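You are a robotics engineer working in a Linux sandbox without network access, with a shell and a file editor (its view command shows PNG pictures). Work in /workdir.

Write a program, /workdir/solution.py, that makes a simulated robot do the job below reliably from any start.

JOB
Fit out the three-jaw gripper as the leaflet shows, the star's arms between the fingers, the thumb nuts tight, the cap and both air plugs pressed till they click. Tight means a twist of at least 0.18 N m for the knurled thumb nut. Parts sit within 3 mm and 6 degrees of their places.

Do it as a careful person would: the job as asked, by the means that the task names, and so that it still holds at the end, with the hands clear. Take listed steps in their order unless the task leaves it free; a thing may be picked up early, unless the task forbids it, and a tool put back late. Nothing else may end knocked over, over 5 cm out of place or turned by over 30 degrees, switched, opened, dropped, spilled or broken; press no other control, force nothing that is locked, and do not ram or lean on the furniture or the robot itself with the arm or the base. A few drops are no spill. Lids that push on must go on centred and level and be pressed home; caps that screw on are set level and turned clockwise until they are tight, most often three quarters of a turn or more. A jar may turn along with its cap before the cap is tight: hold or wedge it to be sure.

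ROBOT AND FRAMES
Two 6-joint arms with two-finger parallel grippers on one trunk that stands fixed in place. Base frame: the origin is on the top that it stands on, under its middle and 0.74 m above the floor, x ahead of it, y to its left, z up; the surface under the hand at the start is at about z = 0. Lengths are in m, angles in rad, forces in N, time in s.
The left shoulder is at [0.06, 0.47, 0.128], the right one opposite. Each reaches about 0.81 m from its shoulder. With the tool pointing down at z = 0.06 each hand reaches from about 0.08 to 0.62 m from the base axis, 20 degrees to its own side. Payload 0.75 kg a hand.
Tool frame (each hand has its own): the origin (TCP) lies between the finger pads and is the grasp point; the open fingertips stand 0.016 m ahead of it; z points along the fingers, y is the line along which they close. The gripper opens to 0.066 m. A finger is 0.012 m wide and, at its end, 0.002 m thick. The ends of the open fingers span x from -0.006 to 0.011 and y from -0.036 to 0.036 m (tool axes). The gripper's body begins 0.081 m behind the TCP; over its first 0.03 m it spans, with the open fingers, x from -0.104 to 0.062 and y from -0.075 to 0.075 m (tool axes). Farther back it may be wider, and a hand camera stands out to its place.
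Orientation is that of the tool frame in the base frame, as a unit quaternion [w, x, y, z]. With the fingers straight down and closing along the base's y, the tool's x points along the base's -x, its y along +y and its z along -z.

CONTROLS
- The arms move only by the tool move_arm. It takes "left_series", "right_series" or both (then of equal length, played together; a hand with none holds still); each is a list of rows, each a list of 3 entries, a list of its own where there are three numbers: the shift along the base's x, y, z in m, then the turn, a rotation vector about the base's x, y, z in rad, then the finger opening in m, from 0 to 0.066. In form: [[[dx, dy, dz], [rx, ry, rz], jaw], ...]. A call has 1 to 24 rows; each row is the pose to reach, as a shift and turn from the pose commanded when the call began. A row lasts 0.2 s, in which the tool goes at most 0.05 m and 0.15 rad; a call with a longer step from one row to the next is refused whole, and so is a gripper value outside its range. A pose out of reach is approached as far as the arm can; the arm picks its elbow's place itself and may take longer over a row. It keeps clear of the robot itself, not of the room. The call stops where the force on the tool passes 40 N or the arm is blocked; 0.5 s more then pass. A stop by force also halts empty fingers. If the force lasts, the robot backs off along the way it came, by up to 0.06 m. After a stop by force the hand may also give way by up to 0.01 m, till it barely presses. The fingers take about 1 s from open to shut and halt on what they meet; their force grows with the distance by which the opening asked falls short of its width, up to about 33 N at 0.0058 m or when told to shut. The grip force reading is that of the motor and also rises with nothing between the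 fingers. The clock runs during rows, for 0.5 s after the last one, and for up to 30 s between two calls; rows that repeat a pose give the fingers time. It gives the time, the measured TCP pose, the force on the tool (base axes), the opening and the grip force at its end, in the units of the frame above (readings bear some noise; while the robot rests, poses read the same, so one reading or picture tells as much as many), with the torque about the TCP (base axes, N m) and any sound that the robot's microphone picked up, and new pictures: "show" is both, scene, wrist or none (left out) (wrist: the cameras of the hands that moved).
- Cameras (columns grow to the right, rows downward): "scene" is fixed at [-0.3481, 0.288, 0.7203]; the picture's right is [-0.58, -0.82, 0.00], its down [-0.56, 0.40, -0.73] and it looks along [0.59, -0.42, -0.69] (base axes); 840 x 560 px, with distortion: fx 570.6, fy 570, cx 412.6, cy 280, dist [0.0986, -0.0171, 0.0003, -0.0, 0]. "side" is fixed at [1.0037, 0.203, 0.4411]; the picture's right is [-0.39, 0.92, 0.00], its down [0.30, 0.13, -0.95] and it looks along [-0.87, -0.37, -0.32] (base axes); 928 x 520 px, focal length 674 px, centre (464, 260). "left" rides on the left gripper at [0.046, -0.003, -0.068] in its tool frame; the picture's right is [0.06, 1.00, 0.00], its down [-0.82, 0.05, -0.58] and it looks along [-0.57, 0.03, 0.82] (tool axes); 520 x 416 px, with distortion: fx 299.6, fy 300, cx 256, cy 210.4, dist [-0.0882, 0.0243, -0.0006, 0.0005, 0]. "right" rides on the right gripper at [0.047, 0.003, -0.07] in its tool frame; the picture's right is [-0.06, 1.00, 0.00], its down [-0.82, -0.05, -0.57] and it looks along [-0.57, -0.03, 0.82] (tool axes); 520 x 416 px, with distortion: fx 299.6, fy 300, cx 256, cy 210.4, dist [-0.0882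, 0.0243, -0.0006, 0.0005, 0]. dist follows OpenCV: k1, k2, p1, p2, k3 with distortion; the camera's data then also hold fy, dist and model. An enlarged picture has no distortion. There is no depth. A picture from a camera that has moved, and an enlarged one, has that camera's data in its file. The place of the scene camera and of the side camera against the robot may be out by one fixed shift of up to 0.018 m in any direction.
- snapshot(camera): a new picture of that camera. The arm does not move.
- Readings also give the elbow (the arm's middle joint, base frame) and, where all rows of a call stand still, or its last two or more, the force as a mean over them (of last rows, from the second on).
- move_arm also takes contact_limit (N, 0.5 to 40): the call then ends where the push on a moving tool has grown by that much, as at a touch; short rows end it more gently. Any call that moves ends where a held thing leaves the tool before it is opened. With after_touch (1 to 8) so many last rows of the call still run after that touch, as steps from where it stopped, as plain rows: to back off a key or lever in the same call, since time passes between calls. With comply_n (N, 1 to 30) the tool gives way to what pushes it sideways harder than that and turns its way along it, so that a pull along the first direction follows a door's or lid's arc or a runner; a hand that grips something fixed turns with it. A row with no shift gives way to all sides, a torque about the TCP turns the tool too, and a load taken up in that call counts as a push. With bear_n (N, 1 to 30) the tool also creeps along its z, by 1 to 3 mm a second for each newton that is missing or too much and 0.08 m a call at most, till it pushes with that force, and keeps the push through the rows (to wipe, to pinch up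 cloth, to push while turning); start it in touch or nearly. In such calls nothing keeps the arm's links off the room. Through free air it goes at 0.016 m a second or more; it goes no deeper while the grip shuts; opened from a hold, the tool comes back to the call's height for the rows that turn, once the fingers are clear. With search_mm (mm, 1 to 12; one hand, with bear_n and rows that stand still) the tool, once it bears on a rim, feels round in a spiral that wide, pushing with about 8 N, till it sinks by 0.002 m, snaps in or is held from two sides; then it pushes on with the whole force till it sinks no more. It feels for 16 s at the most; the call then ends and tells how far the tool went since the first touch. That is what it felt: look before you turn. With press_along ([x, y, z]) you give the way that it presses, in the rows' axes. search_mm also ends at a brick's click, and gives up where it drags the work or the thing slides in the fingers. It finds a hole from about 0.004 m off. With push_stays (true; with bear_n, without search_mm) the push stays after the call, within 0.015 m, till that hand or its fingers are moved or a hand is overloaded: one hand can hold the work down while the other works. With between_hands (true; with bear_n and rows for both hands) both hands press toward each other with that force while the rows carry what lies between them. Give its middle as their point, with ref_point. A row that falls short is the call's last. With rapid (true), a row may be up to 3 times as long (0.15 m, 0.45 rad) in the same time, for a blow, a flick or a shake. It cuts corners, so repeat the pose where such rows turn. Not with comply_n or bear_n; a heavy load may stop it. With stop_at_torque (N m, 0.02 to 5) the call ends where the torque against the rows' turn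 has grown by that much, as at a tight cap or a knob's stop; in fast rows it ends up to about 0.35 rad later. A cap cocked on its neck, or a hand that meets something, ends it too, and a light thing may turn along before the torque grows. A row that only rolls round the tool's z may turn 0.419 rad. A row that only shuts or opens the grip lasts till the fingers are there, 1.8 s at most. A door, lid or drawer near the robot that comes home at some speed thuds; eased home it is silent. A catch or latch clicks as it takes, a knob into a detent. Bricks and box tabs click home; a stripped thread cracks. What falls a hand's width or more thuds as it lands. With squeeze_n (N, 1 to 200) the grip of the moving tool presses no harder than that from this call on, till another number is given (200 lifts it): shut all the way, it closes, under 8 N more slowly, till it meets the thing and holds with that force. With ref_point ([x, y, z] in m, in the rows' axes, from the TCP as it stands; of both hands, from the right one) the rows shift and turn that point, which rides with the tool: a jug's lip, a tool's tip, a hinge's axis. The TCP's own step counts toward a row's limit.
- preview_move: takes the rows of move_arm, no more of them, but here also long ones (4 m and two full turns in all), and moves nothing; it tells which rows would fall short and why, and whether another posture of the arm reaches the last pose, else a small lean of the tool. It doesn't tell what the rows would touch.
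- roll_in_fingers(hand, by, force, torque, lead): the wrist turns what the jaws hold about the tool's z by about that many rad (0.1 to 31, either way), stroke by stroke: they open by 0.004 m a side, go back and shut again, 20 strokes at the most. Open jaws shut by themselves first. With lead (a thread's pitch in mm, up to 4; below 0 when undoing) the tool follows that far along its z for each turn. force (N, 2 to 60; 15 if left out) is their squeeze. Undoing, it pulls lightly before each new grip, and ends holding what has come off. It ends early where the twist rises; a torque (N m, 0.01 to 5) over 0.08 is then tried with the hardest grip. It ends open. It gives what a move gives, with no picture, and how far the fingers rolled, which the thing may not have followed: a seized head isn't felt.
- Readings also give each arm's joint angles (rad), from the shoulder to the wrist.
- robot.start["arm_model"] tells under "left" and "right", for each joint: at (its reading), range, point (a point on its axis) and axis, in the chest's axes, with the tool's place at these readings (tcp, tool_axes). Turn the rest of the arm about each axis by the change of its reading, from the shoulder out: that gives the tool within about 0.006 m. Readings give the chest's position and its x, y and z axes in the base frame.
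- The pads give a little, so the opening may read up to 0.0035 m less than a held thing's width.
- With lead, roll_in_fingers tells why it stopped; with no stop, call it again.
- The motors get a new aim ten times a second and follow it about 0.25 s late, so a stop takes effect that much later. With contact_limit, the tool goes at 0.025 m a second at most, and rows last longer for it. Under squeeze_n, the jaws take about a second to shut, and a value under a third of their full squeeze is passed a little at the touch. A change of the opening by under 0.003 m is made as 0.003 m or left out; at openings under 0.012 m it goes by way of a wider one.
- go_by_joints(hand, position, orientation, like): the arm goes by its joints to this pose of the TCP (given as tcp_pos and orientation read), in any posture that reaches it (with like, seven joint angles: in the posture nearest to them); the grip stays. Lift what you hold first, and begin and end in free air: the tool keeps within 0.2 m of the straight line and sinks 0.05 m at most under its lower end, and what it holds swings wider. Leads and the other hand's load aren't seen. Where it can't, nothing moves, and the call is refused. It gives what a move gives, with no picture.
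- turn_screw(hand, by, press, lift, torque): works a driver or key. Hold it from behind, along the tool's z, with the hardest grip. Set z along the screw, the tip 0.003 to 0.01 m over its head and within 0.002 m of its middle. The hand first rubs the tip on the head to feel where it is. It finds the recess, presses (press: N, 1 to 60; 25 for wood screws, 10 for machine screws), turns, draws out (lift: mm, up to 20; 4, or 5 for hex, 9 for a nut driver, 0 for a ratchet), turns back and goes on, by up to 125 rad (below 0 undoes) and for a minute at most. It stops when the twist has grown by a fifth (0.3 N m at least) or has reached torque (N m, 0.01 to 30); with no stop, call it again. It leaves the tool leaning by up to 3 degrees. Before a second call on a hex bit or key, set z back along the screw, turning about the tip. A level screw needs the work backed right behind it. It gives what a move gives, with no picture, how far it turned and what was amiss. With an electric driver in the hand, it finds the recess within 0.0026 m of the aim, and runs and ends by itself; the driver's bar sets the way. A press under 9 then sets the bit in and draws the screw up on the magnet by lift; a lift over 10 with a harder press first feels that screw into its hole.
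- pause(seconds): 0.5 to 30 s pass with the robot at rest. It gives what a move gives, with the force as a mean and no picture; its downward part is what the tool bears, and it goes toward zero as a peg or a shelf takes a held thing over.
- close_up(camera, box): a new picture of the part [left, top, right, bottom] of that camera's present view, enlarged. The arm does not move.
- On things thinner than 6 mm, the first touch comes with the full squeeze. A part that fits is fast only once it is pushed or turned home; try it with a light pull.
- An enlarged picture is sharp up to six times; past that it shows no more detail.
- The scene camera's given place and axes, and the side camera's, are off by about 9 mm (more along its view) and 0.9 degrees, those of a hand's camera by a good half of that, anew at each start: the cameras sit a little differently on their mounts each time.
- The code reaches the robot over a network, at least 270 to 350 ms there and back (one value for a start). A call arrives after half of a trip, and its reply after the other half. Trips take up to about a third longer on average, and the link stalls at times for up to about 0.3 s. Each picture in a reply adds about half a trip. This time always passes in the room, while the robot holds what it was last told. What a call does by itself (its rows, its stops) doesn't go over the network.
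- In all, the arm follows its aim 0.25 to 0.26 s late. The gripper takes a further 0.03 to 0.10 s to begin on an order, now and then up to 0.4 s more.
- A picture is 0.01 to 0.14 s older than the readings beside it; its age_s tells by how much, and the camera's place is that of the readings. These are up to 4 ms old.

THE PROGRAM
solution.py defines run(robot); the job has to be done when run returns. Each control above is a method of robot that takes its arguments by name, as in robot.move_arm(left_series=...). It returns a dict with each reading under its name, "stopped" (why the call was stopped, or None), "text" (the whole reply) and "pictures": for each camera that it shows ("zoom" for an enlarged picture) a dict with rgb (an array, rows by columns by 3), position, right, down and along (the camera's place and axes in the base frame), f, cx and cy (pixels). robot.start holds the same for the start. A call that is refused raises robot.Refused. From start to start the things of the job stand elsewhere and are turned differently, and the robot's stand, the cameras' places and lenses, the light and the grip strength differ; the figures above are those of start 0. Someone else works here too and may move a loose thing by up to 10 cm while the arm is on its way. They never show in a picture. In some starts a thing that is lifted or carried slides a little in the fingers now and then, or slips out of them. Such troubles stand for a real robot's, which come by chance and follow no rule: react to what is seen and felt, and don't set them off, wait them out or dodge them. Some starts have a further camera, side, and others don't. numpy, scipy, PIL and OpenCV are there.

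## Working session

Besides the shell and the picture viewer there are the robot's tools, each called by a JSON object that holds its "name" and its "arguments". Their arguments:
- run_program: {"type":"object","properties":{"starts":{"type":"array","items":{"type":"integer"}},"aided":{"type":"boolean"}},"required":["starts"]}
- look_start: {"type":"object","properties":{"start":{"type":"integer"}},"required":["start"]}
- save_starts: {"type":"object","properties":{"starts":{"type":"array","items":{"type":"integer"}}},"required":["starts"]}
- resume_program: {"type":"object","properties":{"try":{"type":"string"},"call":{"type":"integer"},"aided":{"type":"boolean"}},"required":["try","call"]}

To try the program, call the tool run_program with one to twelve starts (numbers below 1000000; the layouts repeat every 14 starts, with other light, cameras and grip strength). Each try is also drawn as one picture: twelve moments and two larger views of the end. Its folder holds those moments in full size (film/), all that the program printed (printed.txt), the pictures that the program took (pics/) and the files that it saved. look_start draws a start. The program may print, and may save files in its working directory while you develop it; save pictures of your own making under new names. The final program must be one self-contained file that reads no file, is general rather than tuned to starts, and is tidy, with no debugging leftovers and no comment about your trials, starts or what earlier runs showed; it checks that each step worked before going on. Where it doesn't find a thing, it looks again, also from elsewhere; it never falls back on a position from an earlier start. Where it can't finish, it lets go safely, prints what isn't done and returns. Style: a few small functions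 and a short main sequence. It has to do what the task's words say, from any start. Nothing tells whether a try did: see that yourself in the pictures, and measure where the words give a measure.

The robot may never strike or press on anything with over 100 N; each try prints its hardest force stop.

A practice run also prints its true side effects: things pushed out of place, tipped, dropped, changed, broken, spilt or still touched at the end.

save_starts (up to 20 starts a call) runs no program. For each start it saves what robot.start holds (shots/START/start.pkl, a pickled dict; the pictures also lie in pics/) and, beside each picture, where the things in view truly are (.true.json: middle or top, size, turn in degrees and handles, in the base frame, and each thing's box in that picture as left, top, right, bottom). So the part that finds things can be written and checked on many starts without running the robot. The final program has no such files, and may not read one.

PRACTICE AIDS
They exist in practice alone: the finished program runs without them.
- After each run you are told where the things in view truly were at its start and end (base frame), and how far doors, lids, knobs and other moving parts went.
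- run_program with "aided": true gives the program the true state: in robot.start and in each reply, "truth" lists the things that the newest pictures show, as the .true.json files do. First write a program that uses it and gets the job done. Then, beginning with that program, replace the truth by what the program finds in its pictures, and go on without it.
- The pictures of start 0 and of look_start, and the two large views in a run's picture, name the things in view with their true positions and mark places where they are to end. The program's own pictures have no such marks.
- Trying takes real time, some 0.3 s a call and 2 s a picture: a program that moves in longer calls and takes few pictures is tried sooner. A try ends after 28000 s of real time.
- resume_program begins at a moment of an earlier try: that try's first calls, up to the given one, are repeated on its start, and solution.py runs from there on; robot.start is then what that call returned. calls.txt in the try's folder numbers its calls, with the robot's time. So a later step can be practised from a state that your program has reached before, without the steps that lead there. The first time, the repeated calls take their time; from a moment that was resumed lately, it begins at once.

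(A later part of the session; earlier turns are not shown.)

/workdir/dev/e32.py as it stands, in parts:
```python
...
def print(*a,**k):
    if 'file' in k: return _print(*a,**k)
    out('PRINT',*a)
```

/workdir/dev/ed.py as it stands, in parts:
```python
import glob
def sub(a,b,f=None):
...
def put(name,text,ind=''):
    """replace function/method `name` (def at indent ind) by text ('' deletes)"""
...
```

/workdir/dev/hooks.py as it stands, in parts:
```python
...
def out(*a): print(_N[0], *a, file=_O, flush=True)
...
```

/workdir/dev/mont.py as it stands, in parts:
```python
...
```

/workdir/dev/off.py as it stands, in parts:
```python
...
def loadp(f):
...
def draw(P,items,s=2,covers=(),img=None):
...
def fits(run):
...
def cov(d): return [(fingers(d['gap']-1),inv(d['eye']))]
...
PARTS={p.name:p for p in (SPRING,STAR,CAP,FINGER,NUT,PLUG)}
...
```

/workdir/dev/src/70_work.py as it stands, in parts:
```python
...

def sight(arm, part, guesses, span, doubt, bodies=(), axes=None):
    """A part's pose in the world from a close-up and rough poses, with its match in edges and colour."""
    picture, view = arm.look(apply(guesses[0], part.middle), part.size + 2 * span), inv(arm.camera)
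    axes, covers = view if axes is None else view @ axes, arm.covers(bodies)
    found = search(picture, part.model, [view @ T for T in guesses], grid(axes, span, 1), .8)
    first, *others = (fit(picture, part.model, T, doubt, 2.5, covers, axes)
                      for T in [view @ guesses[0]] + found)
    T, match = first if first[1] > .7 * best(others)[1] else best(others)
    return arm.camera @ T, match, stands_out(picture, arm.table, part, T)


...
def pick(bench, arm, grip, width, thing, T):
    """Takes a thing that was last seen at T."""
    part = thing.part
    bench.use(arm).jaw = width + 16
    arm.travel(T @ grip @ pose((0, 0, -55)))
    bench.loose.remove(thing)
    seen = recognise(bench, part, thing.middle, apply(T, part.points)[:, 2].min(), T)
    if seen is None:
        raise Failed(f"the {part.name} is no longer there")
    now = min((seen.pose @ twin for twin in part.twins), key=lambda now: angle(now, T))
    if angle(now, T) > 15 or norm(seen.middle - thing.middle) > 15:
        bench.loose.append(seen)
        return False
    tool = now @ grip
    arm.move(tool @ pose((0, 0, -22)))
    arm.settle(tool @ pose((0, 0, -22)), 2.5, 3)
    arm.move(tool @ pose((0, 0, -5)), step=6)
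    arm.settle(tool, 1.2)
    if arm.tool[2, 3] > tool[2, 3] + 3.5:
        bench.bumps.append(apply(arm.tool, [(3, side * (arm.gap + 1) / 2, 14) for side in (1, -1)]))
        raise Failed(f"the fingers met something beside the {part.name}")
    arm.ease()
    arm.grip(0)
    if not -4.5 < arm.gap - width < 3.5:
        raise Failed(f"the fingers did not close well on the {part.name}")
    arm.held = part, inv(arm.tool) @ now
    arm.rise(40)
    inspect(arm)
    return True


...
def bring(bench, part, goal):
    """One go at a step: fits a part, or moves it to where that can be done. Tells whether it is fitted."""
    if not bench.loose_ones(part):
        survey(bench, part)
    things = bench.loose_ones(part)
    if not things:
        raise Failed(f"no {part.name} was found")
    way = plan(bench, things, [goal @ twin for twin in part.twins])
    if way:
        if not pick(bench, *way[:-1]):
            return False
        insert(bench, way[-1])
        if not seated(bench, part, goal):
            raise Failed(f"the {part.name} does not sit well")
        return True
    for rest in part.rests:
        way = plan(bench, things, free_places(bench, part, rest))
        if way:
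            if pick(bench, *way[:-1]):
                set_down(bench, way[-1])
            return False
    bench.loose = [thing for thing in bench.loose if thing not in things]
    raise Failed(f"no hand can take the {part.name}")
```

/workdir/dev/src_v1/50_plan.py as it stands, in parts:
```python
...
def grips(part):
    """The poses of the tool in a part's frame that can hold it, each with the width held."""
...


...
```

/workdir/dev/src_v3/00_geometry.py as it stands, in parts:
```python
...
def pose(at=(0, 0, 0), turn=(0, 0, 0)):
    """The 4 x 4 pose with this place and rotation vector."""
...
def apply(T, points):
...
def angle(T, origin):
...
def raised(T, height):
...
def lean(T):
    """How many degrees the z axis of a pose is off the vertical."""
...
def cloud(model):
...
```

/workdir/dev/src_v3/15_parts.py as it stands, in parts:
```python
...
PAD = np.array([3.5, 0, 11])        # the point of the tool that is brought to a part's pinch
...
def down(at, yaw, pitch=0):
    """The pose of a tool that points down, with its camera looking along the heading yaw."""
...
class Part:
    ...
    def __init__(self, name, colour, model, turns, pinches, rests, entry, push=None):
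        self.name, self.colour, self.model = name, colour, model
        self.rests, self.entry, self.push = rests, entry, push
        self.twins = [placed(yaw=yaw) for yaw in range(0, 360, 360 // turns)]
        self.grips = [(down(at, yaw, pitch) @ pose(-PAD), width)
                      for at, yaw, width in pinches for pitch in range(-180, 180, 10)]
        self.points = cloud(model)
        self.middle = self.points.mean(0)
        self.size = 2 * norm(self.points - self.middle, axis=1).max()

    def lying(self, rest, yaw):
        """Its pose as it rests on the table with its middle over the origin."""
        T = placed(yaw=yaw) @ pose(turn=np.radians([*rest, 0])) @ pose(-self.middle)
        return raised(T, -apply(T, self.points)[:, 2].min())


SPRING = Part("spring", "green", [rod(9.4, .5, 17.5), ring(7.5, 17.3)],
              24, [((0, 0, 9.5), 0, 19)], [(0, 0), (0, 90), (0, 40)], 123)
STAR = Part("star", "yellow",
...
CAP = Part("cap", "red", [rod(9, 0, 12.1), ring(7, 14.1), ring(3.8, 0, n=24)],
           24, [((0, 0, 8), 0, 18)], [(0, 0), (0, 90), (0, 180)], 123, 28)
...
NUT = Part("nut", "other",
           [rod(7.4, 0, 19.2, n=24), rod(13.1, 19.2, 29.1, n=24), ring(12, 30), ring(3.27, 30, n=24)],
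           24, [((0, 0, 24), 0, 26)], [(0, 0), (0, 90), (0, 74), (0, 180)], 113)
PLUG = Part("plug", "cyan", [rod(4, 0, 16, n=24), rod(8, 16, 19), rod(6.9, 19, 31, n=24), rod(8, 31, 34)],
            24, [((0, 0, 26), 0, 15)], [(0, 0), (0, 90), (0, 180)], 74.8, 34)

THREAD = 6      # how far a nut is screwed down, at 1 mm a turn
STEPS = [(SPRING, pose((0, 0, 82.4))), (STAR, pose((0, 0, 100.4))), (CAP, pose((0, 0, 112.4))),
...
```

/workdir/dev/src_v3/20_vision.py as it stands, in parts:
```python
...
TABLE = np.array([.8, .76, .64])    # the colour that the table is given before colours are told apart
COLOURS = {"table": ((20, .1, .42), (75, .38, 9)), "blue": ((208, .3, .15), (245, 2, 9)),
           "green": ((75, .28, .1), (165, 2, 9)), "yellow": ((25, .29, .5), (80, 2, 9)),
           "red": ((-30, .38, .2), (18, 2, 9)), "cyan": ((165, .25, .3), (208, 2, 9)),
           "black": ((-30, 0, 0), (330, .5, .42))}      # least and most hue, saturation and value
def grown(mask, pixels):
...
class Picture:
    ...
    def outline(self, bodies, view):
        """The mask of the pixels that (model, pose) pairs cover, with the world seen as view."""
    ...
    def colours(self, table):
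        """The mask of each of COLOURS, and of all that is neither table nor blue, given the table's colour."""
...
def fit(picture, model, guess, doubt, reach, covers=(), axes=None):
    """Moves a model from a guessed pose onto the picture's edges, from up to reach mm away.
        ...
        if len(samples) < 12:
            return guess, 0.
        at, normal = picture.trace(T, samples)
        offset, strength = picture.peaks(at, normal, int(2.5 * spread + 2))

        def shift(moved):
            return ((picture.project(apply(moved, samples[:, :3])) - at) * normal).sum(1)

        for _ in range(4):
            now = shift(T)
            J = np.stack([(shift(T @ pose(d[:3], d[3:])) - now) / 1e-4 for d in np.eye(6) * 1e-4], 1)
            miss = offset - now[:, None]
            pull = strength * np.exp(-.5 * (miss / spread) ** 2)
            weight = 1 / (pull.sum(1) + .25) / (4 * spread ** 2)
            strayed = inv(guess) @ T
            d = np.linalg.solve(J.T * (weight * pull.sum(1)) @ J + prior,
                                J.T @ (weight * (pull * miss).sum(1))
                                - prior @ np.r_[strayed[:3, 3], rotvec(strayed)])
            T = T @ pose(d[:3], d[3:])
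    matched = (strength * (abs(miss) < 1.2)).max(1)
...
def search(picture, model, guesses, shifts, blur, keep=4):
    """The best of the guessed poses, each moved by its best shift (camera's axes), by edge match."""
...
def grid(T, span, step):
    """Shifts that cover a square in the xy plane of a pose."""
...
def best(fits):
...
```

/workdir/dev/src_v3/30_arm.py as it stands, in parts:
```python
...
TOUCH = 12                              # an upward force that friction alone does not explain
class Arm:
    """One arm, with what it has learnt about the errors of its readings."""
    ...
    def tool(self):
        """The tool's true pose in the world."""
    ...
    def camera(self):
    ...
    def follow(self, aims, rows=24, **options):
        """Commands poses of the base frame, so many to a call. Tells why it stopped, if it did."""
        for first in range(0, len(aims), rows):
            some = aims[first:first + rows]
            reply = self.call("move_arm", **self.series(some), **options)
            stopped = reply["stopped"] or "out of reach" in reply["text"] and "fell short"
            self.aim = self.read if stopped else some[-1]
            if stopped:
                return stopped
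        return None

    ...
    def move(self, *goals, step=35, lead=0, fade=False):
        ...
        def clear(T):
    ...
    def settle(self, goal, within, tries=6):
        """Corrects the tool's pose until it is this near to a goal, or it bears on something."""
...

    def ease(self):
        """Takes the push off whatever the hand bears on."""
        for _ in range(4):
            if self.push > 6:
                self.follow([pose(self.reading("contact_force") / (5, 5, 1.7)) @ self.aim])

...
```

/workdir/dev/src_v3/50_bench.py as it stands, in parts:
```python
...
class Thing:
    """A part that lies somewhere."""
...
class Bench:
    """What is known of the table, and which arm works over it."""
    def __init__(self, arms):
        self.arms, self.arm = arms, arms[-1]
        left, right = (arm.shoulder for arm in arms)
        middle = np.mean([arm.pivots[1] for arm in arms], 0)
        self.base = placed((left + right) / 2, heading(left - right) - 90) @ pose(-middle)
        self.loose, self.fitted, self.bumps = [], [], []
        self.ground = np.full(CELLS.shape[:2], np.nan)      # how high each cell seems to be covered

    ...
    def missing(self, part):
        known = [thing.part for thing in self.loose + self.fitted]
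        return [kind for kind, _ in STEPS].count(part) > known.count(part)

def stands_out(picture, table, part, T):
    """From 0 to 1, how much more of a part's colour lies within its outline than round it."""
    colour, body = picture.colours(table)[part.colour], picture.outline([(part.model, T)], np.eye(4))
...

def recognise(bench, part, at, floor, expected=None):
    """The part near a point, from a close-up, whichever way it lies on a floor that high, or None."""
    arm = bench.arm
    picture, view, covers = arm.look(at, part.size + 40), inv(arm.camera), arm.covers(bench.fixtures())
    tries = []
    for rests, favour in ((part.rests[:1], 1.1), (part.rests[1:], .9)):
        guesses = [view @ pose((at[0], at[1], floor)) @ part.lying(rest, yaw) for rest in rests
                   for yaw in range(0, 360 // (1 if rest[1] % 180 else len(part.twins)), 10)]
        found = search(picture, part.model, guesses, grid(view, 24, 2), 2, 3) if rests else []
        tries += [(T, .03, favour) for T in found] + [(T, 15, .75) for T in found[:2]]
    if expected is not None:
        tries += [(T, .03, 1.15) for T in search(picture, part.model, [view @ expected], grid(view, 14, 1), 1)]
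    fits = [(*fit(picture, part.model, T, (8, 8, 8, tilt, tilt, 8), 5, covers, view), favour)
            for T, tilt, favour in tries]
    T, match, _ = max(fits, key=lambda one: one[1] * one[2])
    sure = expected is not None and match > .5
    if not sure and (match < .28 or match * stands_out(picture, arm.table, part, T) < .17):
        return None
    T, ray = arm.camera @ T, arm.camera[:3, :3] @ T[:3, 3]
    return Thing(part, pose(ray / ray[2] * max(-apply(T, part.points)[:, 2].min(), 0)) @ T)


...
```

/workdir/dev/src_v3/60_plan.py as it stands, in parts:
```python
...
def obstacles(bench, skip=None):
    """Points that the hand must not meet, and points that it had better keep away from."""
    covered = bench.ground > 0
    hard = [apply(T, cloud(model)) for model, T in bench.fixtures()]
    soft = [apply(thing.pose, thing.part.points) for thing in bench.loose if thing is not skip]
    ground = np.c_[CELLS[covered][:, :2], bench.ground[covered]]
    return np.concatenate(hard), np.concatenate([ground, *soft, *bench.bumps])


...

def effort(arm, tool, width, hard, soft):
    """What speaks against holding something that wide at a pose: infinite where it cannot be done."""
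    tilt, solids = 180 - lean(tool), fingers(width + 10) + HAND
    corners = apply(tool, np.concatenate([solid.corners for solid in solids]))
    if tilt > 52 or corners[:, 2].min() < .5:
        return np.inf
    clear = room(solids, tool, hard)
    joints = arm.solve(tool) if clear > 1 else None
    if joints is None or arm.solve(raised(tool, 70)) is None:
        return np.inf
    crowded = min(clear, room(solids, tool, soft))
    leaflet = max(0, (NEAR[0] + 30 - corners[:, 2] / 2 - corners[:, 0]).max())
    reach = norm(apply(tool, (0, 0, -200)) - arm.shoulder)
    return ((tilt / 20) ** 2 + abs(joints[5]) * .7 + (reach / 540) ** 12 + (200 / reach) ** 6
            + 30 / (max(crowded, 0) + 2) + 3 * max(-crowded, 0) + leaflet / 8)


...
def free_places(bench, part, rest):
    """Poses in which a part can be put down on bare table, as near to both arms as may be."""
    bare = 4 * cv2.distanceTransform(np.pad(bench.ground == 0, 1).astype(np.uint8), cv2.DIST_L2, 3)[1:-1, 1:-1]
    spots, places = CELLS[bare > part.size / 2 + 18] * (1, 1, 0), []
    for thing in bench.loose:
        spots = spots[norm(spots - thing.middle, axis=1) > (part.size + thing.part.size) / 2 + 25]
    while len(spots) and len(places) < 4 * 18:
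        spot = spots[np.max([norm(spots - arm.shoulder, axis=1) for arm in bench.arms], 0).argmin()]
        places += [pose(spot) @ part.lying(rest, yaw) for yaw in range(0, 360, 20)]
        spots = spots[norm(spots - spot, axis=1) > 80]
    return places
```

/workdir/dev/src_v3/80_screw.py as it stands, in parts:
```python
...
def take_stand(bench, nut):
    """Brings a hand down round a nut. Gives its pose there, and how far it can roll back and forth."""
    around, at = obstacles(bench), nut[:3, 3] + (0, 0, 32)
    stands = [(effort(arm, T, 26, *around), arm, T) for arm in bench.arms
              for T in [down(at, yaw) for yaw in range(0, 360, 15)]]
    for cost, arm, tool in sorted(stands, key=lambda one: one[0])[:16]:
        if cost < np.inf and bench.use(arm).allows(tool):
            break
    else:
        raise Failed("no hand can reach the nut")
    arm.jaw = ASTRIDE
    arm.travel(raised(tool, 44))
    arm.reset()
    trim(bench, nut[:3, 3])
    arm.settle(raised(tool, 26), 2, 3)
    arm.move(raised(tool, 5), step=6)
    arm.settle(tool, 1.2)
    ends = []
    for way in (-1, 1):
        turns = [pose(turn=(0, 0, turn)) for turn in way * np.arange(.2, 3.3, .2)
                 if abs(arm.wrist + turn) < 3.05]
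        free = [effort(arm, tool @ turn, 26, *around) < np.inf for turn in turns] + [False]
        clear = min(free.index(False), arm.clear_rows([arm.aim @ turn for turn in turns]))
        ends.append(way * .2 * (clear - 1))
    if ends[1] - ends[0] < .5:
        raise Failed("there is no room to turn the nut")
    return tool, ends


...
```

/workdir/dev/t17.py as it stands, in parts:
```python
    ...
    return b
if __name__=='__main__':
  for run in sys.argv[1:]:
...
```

```bash
cd /workdir; for s in 38:744:900 39:597:760; do IFS=: read a b c <<<$s; awk -v a=$b -v b=$c '$1>=a&&$1<=b' runs/021_start$a/out.txt | grep -E "RECOG nut|PLAN" | sed -E 's/ +/ /g; s/array//g' | cut -c1-170 | head -14; echo; done
```

```text
748 RECOG nut [-100. 12. 18.] None [0.02, 0.07, 0.05, 0.06, 0.01, 0.02, 0.0, 0.03, 0.02] 
749 RECOG nut [-113. 129. 18.] None [0.09, 0.08, 0.13, 0.13, 0.11, 0.12, 0.11, 0.09, 0.09] 
752 RECOG nut [-98. 11. 18.] None [0.05, 0.02, 0.0, 0.03, 0.03, 0.01, 0.0, 0.01, 0.01] 
758 RECOG nut [-101. 34. 18.] None [0.07, 0.09, 0.11, 0.12, 0.01, 0.04, 0.01, 0.01, 0.02] 
759 RECOG nut [-223. 278. 18.] None [0.13, 0.13, 0.09, 0.16, 0.12, 0.14, 0.08, 0.31, 0.25] 
760 RECOG nut [-223. 220. 18.] None [0.11, 0.16, 0.15, 0.15, 0.22, 0.07, 0.12, 0.24, 0.11] 
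767 RECOG nut [-103. 35. 18.] None [0.09, 0.05, 0.16, 0.15, 0.03, 0.03, 0.01, 0.02, 0.03] 
768 RECOG nut [ 16. 105. 18.] None [0.13, 0.13, 0.13, 0.1, 0.14, 0.12, 0.1, 0.14, 0.17] 
769 RECOG nut [ 73. 133. 18.] None [0.08, 0.1, 0.08, 0.09, 0.12, 0.01, 0.1, 0.16, 0.05] 
772 RECOG nut [-101. 21. 18.] None [0.03, 0.04, 0.03, 0.04, 0.03, 0.04, 0.04, 0.02, 0.01] 
773 RECOG nut [ 12. 106. 18.] None [0.08, 0.05, 0.07, 0.08, 0.08, 0.07, 0.11, 0.08, 0.03] 
780 RECOG nut [-222. 235. 18.] None [0.18, 0.12, 0.2, 0.19, 0.18, 0.06, 0.01, 0.12, 0.06] 
781 RECOG nut [-84. 234. 18.] None [0.05, 0.07, 0.06, 0.09, 0.12, 0.19, 0.16, 0.05, 0.23] 
782 RECOG nut [ 90. 243. 18.] None [0.03, 0.04, 0.06, 0.05, 0.05, 0.09, 0.11, 0.08, 0.11] 

602 RECOG nut [-29. 110. 18.] None [0.13, 0.12, 0.14, 0.15, 0.18, 0.15, 0.14, 0.23, 0.21] 
603 RECOG nut [ 82. 152. 18.] None [0.06, 0.07, 0.1, 0.11, 0.16, 0.07, 0.1, 0.11, 0.07] 
606 RECOG nut [-27. 112. 18.] None [0.11, 0.08, 0.1, 0.16, 0.35, 0.31, 0.12, 0.37, 0.3] 
607 RECOG nut [ 82. 150. 18.] None [0.01, 0.0, 0.02, 0.0, 0.02, 0.14, 0.05, 0.07, 0.13] 
615 RECOG nut [-98. -28. 18.] None [0.15, 0.1, 0.12, 0.11, 0.06, 0.02, 0.03, 0.03, 0.02] 
620 RECOG nut [-99. -33. 18.] None [0.02, 0.04, 0.08, 0.07, 0.02, 0.03, 0.01, 0.02, 0.04] 
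623 RECOG nut [-100. 11. 18.] None [0.16, 0.15, 0.16, 0.19, 0.05, 0.03, 0.16, 0.08, 0.01] 
629 RECOG nut [ 10. -128. 18.] [ -5.7 -148.6 6.2] lean 9 yaw 10 [0.27, 0.21, 0.17, 0.43, 0.01, 0.09, 0.06, 0.01, 0.0] 
631 PLAN nut cpu 3 ('right', 'tilt 9/0', 'from', '[ -5.7 -148.6 6.2] lean 9 yaw 85', 'to', '[ 34.5 -59.8 108. ] lean 0 yaw 90')
634 RECOG nut [ -7. -150. 28.] None [0.01, 0.02, 0.01, 0.01, 0.04, 0.0, 0.04, 0.05, 0.01, 0.01] 
646 RECOG nut [-98. -27. 18.] None [0.11, 0.11, 0.19, 0.12, 0.01, 0.03, 0.05, 0.02, 0.03] 
652 RECOG nut [-28. 110. 18.] None [0.14, 0.11, 0.11, 0.09, 0.25, 0.26, 0.12, 0.23, 0.2] 
653 RECOG nut [-124. 245. 18.] None [0.09, 0.1, 0.11, 0.13, 0.09, 0.13, 0.12, 0.08, 0.13] 
654 RECOG nut [ 82. 152. 18.] None [0.06, 0.06, 0.08, 0.11, 0.13, 0.12, 0.11, 0.14, 0.14] 
```

```bash
cd /workdir/dev; python3 v.py 021_38:768,773,1611 021_39:602,606,652,629,106 021_29:478
```

```text
(no output)
```

View /workdir/tmp/a.png

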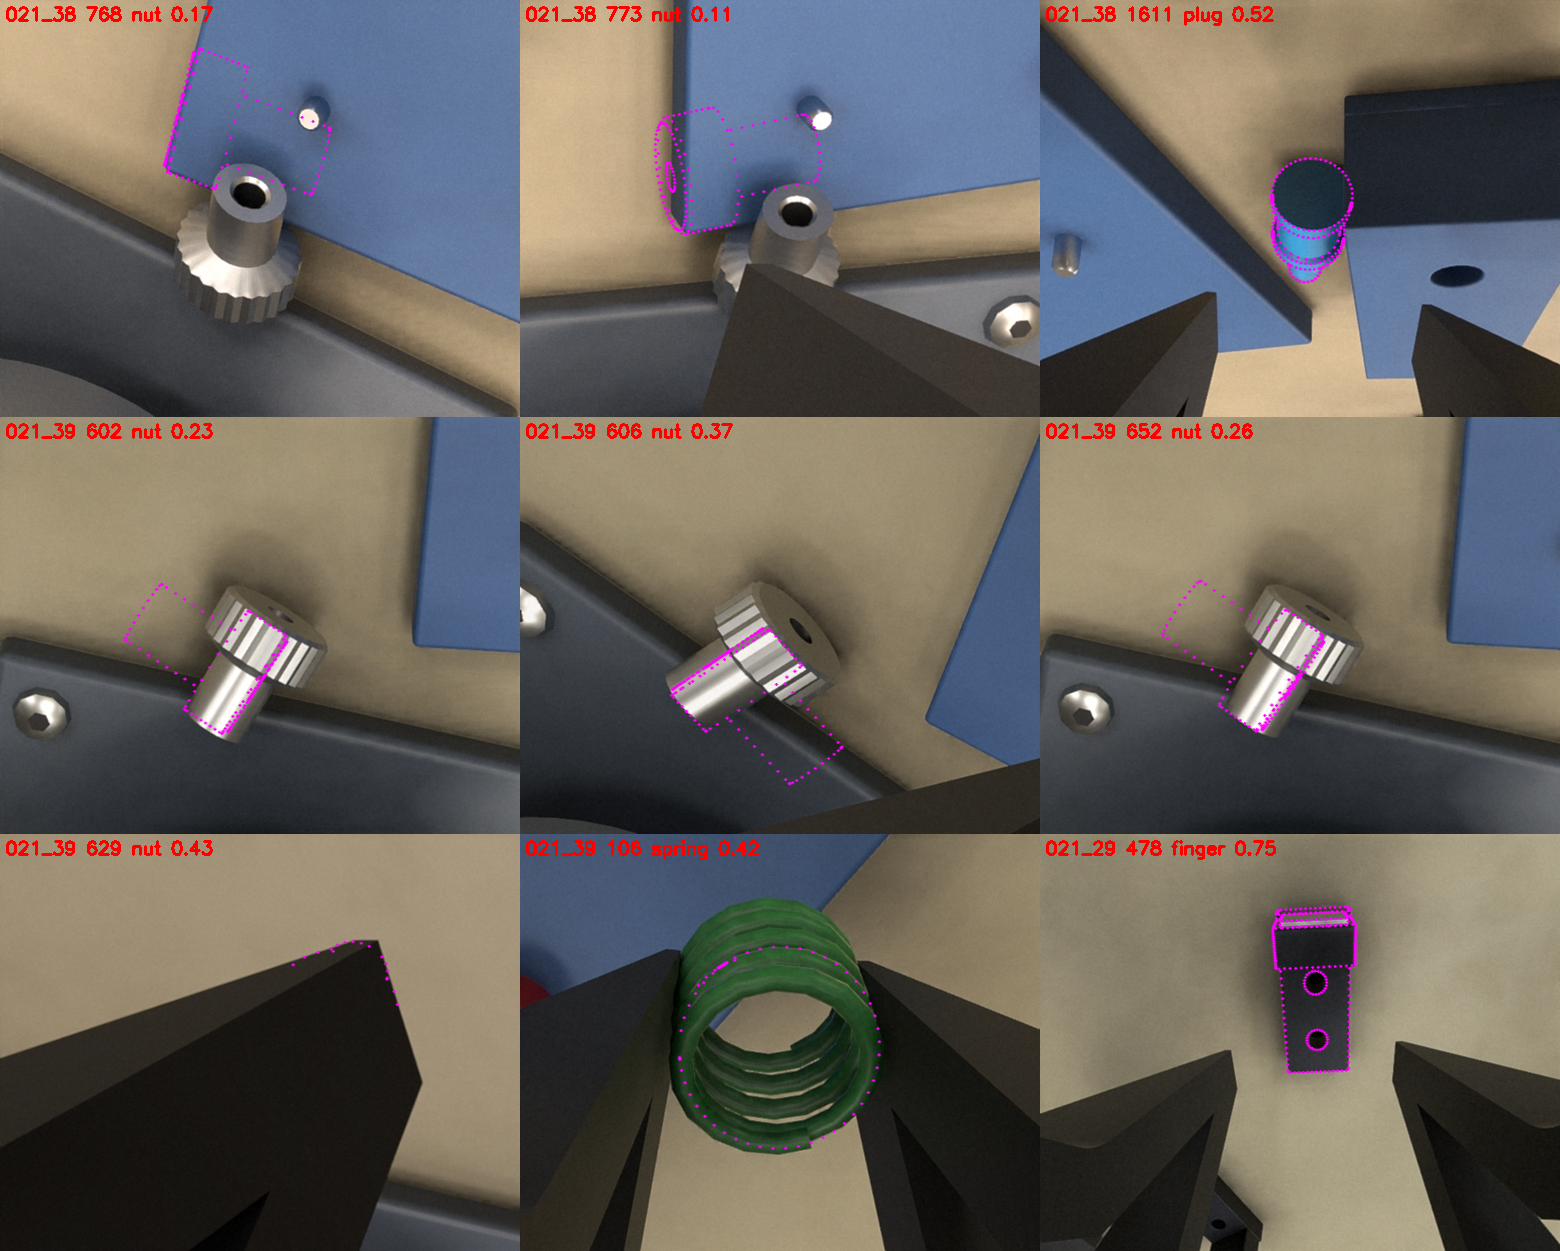

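```bash
cd /workdir/dev; grep -h "as far as" ../runs/0[12]*/out.txt | grep -oE "arm can: [^(]*" | sort | uniq -c | sort -rn | tail -12; cat > t35.py <<'E'
from off import *
for R in sorted(glob.glob('/workdir/runs/017_start*')+glob.glob('/workdir/runs/021_start*')):
    F=fits(R); o=[]
    ns=[int(l.split()[0]) for l in open(R+'/out.txt') if 'RECOG plug' in l and 'None' not in l][:4]
    A=[];B=[]
    for n in ns:
        d=loadp(f'{R}/p{n:04d}.pkl'); b=max((f for f in F if f[0]==n),key=lambda f:f[4]); P=d['P']
        hsv=cv2.cvtColor(cv2.GaussianBlur(np.float32(P.rgb/d['table']*TABLE),(0,0),.7),cv2.COLOR_RGB2HSV)
        body=P.outline([(PLUG.model[1:],b[3])],np.eye(4)); inner=~grown(~body,7); outer=~grown(body,25)&(hsv[...,0]>180)&(hsv[...,0]<250)&(hsv[...,1]>.35)
        A.append(hsv[inner]);B.append(hsv[outer])
    if A:
        A=np.concatenate(A);B=np.concatenate(B)
        print(R[14:],'plug h',np.percentile(A[:,0],[10,50,90]).round(),'v',np.percentile(A[:,2],[10,50]),'s',np.percentile(A[:,1],[10]),'holder h',np.percentile(B[:,0],[5,20,50]).round())
E
python3 t35.py
```

```text
    111 arm can: row 1 
     24 arm can: row 2 
     15 arm can: row 10 
     12 arm can: row 5 
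      8 arm can: row 9 
      1 arm can: row 7 
      1 arm can: row 4 
      1 arm can: row 22 
      1 arm can: row 13 
017_start28 plug h [204. 205. 206.] v [0.48 0.7 ] s [0.59] holder h [206. 216. 217.]
017_start29 plug h [205. 205. 207.] v [0.49 0.77] s [0.62] holder h [206. 217. 218.]
017_start30 plug h [203. 203. 206.] v [0.49 0.78] s [0.66] holder h [215. 216. 216.]
017_start31 plug h [203. 204. 205.] v [0.64 0.76] s [0.6] holder h [216. 216. 217.]
017_start33 plug h [194. 203. 206.] v [0.55 0.74] s [0.47] holder h [198. 215. 216.]
017_start35 plug h [204. 204. 206.] v [0.63 0.79] s [0.6] holder h [215. 216. 217.]
017_start36 plug h [204. 204. 206.] v [0.52 0.77] s [0.62] holder h [204. 216. 217.]
017_start37 plug h [203. 204. 206.] v [0.49 0.74] s [0.63] holder h [216. 216. 217.]
017_start38 plug h [204. 204. 207.] v [0.48 0.81] s [0.6] holder h [206. 218. 218.]
017_start39 plug h [203. 205. 206.] v [0.43 0.73] s [0.58] holder h [214. 216. 216.]
017_start40 plug h [197. 203. 205.] v [0.55 0.72] s [0.48] holder h [213. 213. 215.]
017_start41 plug h [202. 204. 206.] v [0.5  0.77] s [0.64] holder h [214. 215. 216.]
021_start28 plug h [204. 205. 207.] v [0.42 0.72] s [0.6] holder h [205. 215. 217.]
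021_start29 plug h [204. 205. 206.] v [0.46 0.69] s [0.62] holder h [205. 216. 217.]
021_start30 plug h [203. 203. 205.] v [0.5  0.77] s [0.62] holder h [214. 215. 216.]
021_start31 plug h [202. 203. 205.] v [0.59 0.68] s [0.59] holder h [216. 216. 217.]
021_start32 plug h [204. 204. 206.] v [0.44 0.74] s [0.65] holder h [207. 216. 217.]
021_start34 plug h [201. 203. 205.] v [0.68 0.78] s [0.58] holder h [212. 216. 216.]
021_start38 plug h [159. 204. 206.] v [0.4  0.69] s [0.4] holder h [204. 217. 218.]
021_start39 plug h [203. 204. 205.] v [0.44 0.72] s [0.59] holder h [215. 215. 216.]
```

```bash
cd /workdir/dev; python3 - <<'E'
from ed import *
sub('"blue": ((208,','"blue": ((210.5,')
sub('"cyan": ((165, .25, .3), (208, 2, 9))','"cyan": ((165, .25, .2), (210.5, 2, 9))')
sub('''            stopped = reply["stopped"] or "out of reach" in reply["text"] and "fell short"
            self.aim = self.read if stopped else some[-1]
            if stopped:
                return stopped
''','''            self.aim = self.read if reply["stopped"] or "out of reach" in reply["text"] else some[-1]
            if reply["stopped"]:
                return reply["stopped"]
''')
put('stands_out','''
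def likeliest(arm, picture, part, tries, reach, bodies, axes):
    """Fits a part from several (guess, doubt, favour) tries, with poses in the camera's frame.

    Gives the likeliest pose in the world, how well its edges match, and from 0 to 1 how much more
    of the part's colour lies within its outline than round it.
    """
    coloured, covers, found = picture.colours(arm.table)[part.colour], arm.covers(bodies), []
    for guess, doubt, favour in tries:
        T, match = fit(picture, part.model, guess, doubt, reach, covers, axes)
        body = picture.outline([(part.model, T)], np.eye(4))
        border = grown(body, int(4 * picture.focal[0] / norm(T[:3, 3]))) & ~body
        colour = max(np.subtract(*((coloured & area).sum() / (area.sum() + 1) for area in (body, border))), 0)
        T = arm.camera @ T
        likely = favour * match * (colour + .4) ** 2 / (1 + (min(part.lowest(T), 0) / 10) ** 2)
        found.append(((T, match, colour), likely))
    return best(found)[0]
''')
put('recognise','''
def recognise(bench, part, at, floor, expected=None):
    """The part near a point, from a close-up, whichever way it lies on a floor that high, or None."""
    arm, tries = bench.arm, []
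    picture, view = arm.look(at, part.size + 40), inv(arm.camera)
    level, leaning = (8, 8, 8, .03, .03, 8), (8, 8, 8, 15, 15, 8)
    for rests, favour in ((part.rests[:1], 1.1), (part.rests[1:], .9), (part.leanings, None)):
        guesses = [view @ pose((at[0], at[1], floor)) @ part.lying(rest, yaw) for rest in rests
                   for yaw in range(0, 360 // (1 if rest[1] % 180 else len(part.twins)), 10)]
        found = search(picture, part.model, guesses, grid(view, 24, 2), 2, 3) if rests else []
        tries += [(T, level, favour) for T in found if favour] + [(T, leaning, .75) for T in found]
    if expected is not None:
        for T in search(picture, part.model, [view @ expected], grid(view, 14, 1), 1):
            tries += [(T, level, 1.15), (T, leaning, .8)]
    T, match, colour = likeliest(arm, picture, part, tries, 5, bench.fixtures(), view)
    if match < .28 or match * (colour + .3 * (expected is not None)) < .17:
        return None
    ray = T[:3, 3] - arm.camera[:3, 3]
    return Thing(part, pose(ray / ray[2] * max(-part.lowest(T), 0)) @ T)
''')
put('sight','''
def sight(arm, part, guesses, span, doubt, bodies=(), axes=None):
    """A part's pose in the world from a close-up and rough poses, with its match in edges and colour."""
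    picture, view = arm.look(apply(guesses[0], part.middle), part.size + 2 * span), inv(arm.camera)
    axes, guesses = view if axes is None else view @ axes, [view @ T for T in guesses]
    tries = [(T, doubt, 1) for T in search(picture, part.model, guesses, grid(axes, span, 1), .8)]
    return likeliest(arm, picture, part, [(guesses[0], doubt, 1.4), *tries], 2.5, bodies, axes)
''')
sub('''    def lying(self, rest, yaw):''','''    def lowest(self, T):
        return apply(T, self.points)[:, 2].min()

    def lying(self, rest, yaw):''')
sub('''raised(T, -apply(T, self.points)[:, 2].min())''','''raised(T, -self.lowest(T))''')
sub('''apply(T, part.points)[:, 2].min(), T)''','''part.lowest(T), T)''')
sub('''        self.points = cloud(model)
''','''        self.leanings = [(0, pitch) for pitch in (35, 55, 110, 130, 150) if turns > 3]
        self.points = cloud(model)
''')
sub('''[(0, 0), (0, 90), (0, 40)], 123)''','''[(0, 0), (0, 90)], 123)''')
sub('''THREAD = 6 ''','''for kind, length in ((CAP, 14), (NUT, 30), (PLUG, 34)):                 # end to end, for one that is hemmed in
    kind.grips.append((pose((0, 0, length / 2), (np.pi / 2, 0, 0)) @ down((0, 0, 0), 0) @ pose(-PAD), length))

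THREAD = 6 ''')
# bans instead of bumps
sub('''        self.loose, self.fitted, self.bumps = [], [], []
''','''        self.loose, self.fitted = [], []
        self.vain = []                                      # poses at which a hand failed to grip
''')
sub('''np.concatenate([ground, *soft, *bench.bumps])''','''np.concatenate([ground, *soft]), bench.vain''')
sub('''"""Points that the hand must not meet, and points that it had better keep away from."""''','''"""Points that the hand must not meet, points that it had better keep away from, and vain poses."""''')
sub('''def effort(arm, tool, width, hard, soft):''','''def effort(arm, tool, width, hard, soft, vain):''')
sub('''    if tilt > 52 or corners[:, 2].min() < .5:
''','''    tried = any(norm(T[:3, 3] - tool[:3, 3]) < 12 and angle(T, tool) < 25 for T in vain)
    if tilt > 52 or corners[:, 2].min() < .5 or tried:
''')
sub('''    arm.move(tool @ pose((0, 0, -22)))
    arm.settle(tool @ pose((0, 0, -22)), 2.5, 3)
    arm.move(tool @ pose((0, 0, -5)), step=6)
    arm.settle(tool, 1.2)
    if arm.tool[2, 3] > tool[2, 3] + 3.5:
        bench.bumps.append(apply(arm.tool, [(3, side * (arm.gap + 1) / 2, 14) for side in (1, -1)]))
        raise''','''    bench.vain.append(tool)
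    arm.close_in(tool)
    if arm.tool[2, 3] > tool[2, 3] + 3.5:
        raise''')
sub('''    arm.held = part, inv(arm.tool) @ now
''','''    bench.vain.clear()
    arm.held = part, inv(arm.tool) @ now
''')
sub('''    arm.settle(raised(tool, 26), 2, 3)
    arm.move(raised(tool, 5), step=6)
    arm.settle(tool, 1.2)
''','''    arm.close_in(tool)
''')
sub('''    def ease(self):''','''    def close_in(self, goal):
        """Brings the tool along its z to a pose, in stages, unless it meets something."""
        for back, step in ((24, 35), (5, 6)):
            if self.push < TOUCH:
                self.move(goal @ pose((0, 0, -back)), step=step)
                self.settle(*((goal @ pose((0, 0, -back)), 2.2, 3) if back > 5 else (goal, 1.2)))

    def ease(self):''')
put('close_in','''
    def close_in(self, goal):
        """Brings the tool along its z to a pose, unless it meets something."""
        self.move(goal @ pose((0, 0, -24)))
        self.settle(goal @ pose((0, 0, -24)), 2.2, 3)
        if self.push < TOUCH:
            self.move(goal @ pose((0, 0, -5)), step=6)
            self.settle(goal, 1.2)
''','    ')
sub('''        places += [pose(spot) @ part.lying(rest, yaw) for yaw in range(0, 360, 20)]''','''        places += [pose(spot) @ part.lying(rest, yaw) @ twin for yaw in range(0, 360, 20)
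                   for twin in part.twins[::6 if rest[1] % 180 else 24]]''')
sub('''    while len(spots) and len(places) < 4 * 18:
''','''    for _ in range(4):
        if not len(spots):
            break
''')
sub('''    bench.loose = [thing for thing in bench.loose if thing not in things]
''','''    bench.loose = [thing for thing in bench.loose if thing not in things]
    bench.vain.clear()
''')
sub('''count(part) > known.count(part)

def''','''count(part) > known.count(part)


def''')
E
cat > t36.py <<'E'
"""re-run recognise on logged pictures, compare with the logged result"""
from off import *
import re
class A:
    def __init__(s,d): s.d=d; s.camera=d['cam']; s.table=d['table']; s.gap=d['gap']; s.eye=d['eye']; s.tool=d['tool']
    def look(s,*a): return s.d['P']
    covers=Arm.covers
class B:
    def __init__(s,d): s.arm=A(d); s.base=d['bench']['base']; s.fitted=[Thing(PARTS[n],T) for n,T in d['bench']['fitted']]
    fixtures=Bench.fixtures
def redo(R,l):
    n=int(l.split()[0]); part=PARTS[l.split()[2]]; d=loadp(f'{R}/p{n:04d}.pkl')
    v=[np.array(x.replace(',',' ').split(),float) for x in re.findall(r'\[([^]]*)\]',l)]
    old=None if 'None' in l else (v[1],float(re.search(r'lean (\d+)',l)[1]))
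    hover=d['gap']<62; exp=None; floor=6
    if hover:
        c=[T for nm,T in loadp(sorted(f for f in glob.glob(R+'/p*.pkl') if int(f[-8:-4])<n)[-1])['bench']['loose'] if nm==part.name and norm(apply(T,part.middle)-v[0])<2]
        if c: exp=c[0]
        else:
            g=[f for f in fits(R) if f[0]==n][-1][2]; exp=d['cam']@g
        floor=part.lowest(exp)
    t=time.time(); r=recognise(B(d),part,v[0],floor,exp)
    return n,part,d,old,r,hover,time.time()-t
if __name__=='__main__':
  ims=[]
  for R in sys.argv[1:]:
    R='/workdir/runs/'+R.replace('_','_start'); o=[]; ts=[]; seen=[]
    for l in open(R+'/out.txt'):
        if ' RECOG ' not in l: continue
        key=(l.split()[2],np.array(re.search(r'\[([^]]*)\]',l)[1].split(),float),'None' in l,'array' in l)
        if any(k[0]==key[0] and k[2:]==key[2:] and norm(k[1]-key[1])<3 for k in seen): continue
        seen.append(key)
        n,part,d,old,r,hover,t=redo(R,l); ts.append(t)
        same=(old is None and r is None) or (old is not None and r is not None and norm(r.pose[:3,3]-old[0])<(1.5 if hover else 5) and abs(lean(r.pose)-old[1])<5)
        if not same:
            o.append(f"{n}{'h' if hover else ''} {part.name} {old and (old[0].round(),old[1])} > {r and (r.pose[:3,3].round(),round(lean(r.pose)))}".replace('array',''))
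            im=draw(d['P'],[(part.model,inv(d['cam'])@r.pose)] if r else [],1,cov(d)); cv2.putText(im,R[-2:]+' %d '%n+part.name,(5,30),0,1,(0,0,255),2); ims.append(cv2.resize(im,None,fx=.6,fy=.6,interpolation=cv2.INTER_AREA))
    print(R[14:],len(ts),'%.1fs'%np.mean(ts),'\n  '.join(['']+o),flush=True)
  while len(ims)%6: ims.append(ims[0]*0)
  if ims: cv2.imwrite('/workdir/tmp/r_%s.png'%sys.argv[1],np.vstack([np.hstack(ims[i:i+6]) for i in range(0,len(ims),6)]))
E
export OMP_NUM_THREADS=1 OPENBLAS_NUM_THREADS=1; (python3 t36.py 021_28 021_29 021_31 021_39 > ../tmp/o1.txt 2>&1 &); timeout 570 python3 t36.py 021_38 021_32 017_35 017_39; cat ../tmp/o1.txt
```

```text
021_start38 130 2.4s 
  1466 plug None > (([-29., 219.,   9.]), 90)
  1469 plug (([-44., 172.,   8.]), 90.0) > (([-28., 219.,   8.]), 90)
  1476h plug None > (([-29., 221.,   8.]), 90)
  1499h plug None > (([-31., 221.,   8.]), 89)
  1574h plug None > (([-30., 221.,   8.]), 90)
021_start32 39 2.2s 
  43 nut None > (([  30., -135.,   29.]), 114)
  49 spring (([188., 280.,   6.]), 40.0) > (([185., 279.,   9.]), 80)
017_start35 30 2.1s 
  48 spring (([209., 306.,   6.]), 40.0) > (([204., 306.,  -0.]), 0)
017_start39 24 2.3s 
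021_start28 63 2.2s 
  719 nut None > (([  73., -126.,   29.]), 110)
  741h nut None > (([  7., 340.,   7.]), 74)
  1154h plug None > (([-211.,   19.,    8.]), 90)
021_start29 69 2.3s 
  94 spring None > (([-135.,  271.,   28.]), 154)
  97 spring (([-135.,  283.,    8.]), 57.0) > (([-134.,  277.,   24.]), 160)
  112h spring (([-121.,  273.,    9.]), 77.0) > (([-136.,  282.,   13.]), 103)
  1039 plug (([-87., 120.,   0.]), 0.0) > (([-79., 117.,  34.]), 180)
  1046h plug (([-76., 111.,   0.]), 0.0) > (([-78., 116.,  34.]), 180)
  1161h plug (([-78., 110.,   0.]), 0.0) > (([-81., 115.,  34.]), 180)
  1189 plug (([-91., 120.,   0.]), 0.0) > (([-83., 117.,  34.]), 180)
  1235h plug (([-90., 119.,   0.]), 0.0) > (([-85., 114.,  34.]), 180)
  1253 plug (([-91., 117.,   0.]), 0.0) > (([-84., 114.,  34.]), 180)
021_start31 45 2.2s 
```

```bash
cd /workdir; ls; ls dev dev/src; wc -l dev/src/*; cat tmp/o1.txt | cut -c1-220 | head -80; cat dev/build.sh
```

```text
dev
pics
runs
shots
solution.py
start0
tmp
dev:
ba.py
build.sh
chuckfit.py
e1.py
e2.py
e3.py
e30.py
e31.py
e32.py
e4.py
e5.py
e6.py
e7.py
e8.py
e9.py
ed.py
grid.py
hooks.py
kin.py
lib0.py
mont.py
off.py
refine.py
refine2.py
show.sh
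src
src_v1
src_v2
src_v3
sum.sh
t1.py
t10.py
t11.py
t12.py
t13.py
t14.py
t15.py
t16.py
t17.py
t18.py
t19.py
t2.py
t20.py
t21.py
t22.py
t23.py
t24.py
t25.py
t26.py
t27.py
t3.py
t30.py
t31.py
t32.py
t33.py
t34.py
t35.py
t36.py
t4.py
t5.py
t6.py
t7.py
t8.py
t9.py
tq.sh
v.py
vis0.py

dev/src:
00_geometry.py
10_models.py
15_parts.py
20_vision.py
30_arm.py
40_calib.py
50_bench.py
60_plan.py
70_work.py
80_screw.py
90_main.py
  152 dev/src/00_geometry.py
   28 dev/src/10_models.py
   73 dev/src/15_parts.py
  160 dev/src/20_vision.py
  259 dev/src/30_arm.py
   76 dev/src/40_calib.py
  127 dev/src/50_bench.py
   84 dev/src/60_plan.py
  186 dev/src/70_work.py
   68 dev/src/80_screw.py
   43 dev/src/90_main.py
 1256 total
021_start28 63 2.2s 
  719 nut None > (([  73., -126.,   29.]), 110)
  741h nut None > (([  7., 340.,   7.]), 74)
  1154h plug None > (([-211.,   19.,    8.]), 90)
021_start29 69 2.3s 
  94 spring None > (([-135.,  271.,   28.]), 154)
  97 spring (([-135.,  283.,    8.]), 57.0) > (([-134.,  277.,   24.]), 160)
  112h spring (([-121.,  273.,    9.]), 77.0) > (([-136.,  282.,   13.]), 103)
  1039 plug (([-87., 120.,   0.]), 0.0) > (([-79., 117.,  34.]), 180)
  1046h plug (([-76., 111.,   0.]), 0.0) > (([-78., 116.,  34.]), 180)
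  1161h plug (([-78., 110.,   0.]), 0.0) > (([-81., 115.,  34.]), 180)
  1189 plug (([-91., 120.,   0.]), 0.0) > (([-83., 117.,  34.]), 180)
  1235h plug (([-90., 119.,   0.]), 0.0) > (([-85., 114.,  34.]), 180)
  1253 plug (([-91., 117.,   0.]), 0.0) > (([-84., 114.,  34.]), 180)
021_start31 45 2.2s 
#!/bin/bash
# build.sh [experiment.py] ; build.sh final
cd /workdir
if [ "$1" = final ]; then cat dev/src/*.py > solution.py; else cat dev/src/*.py dev/hooks.py $1 > solution.py; fi
python3 -c "import ast;ast.parse(open('solution.py').read())"
```

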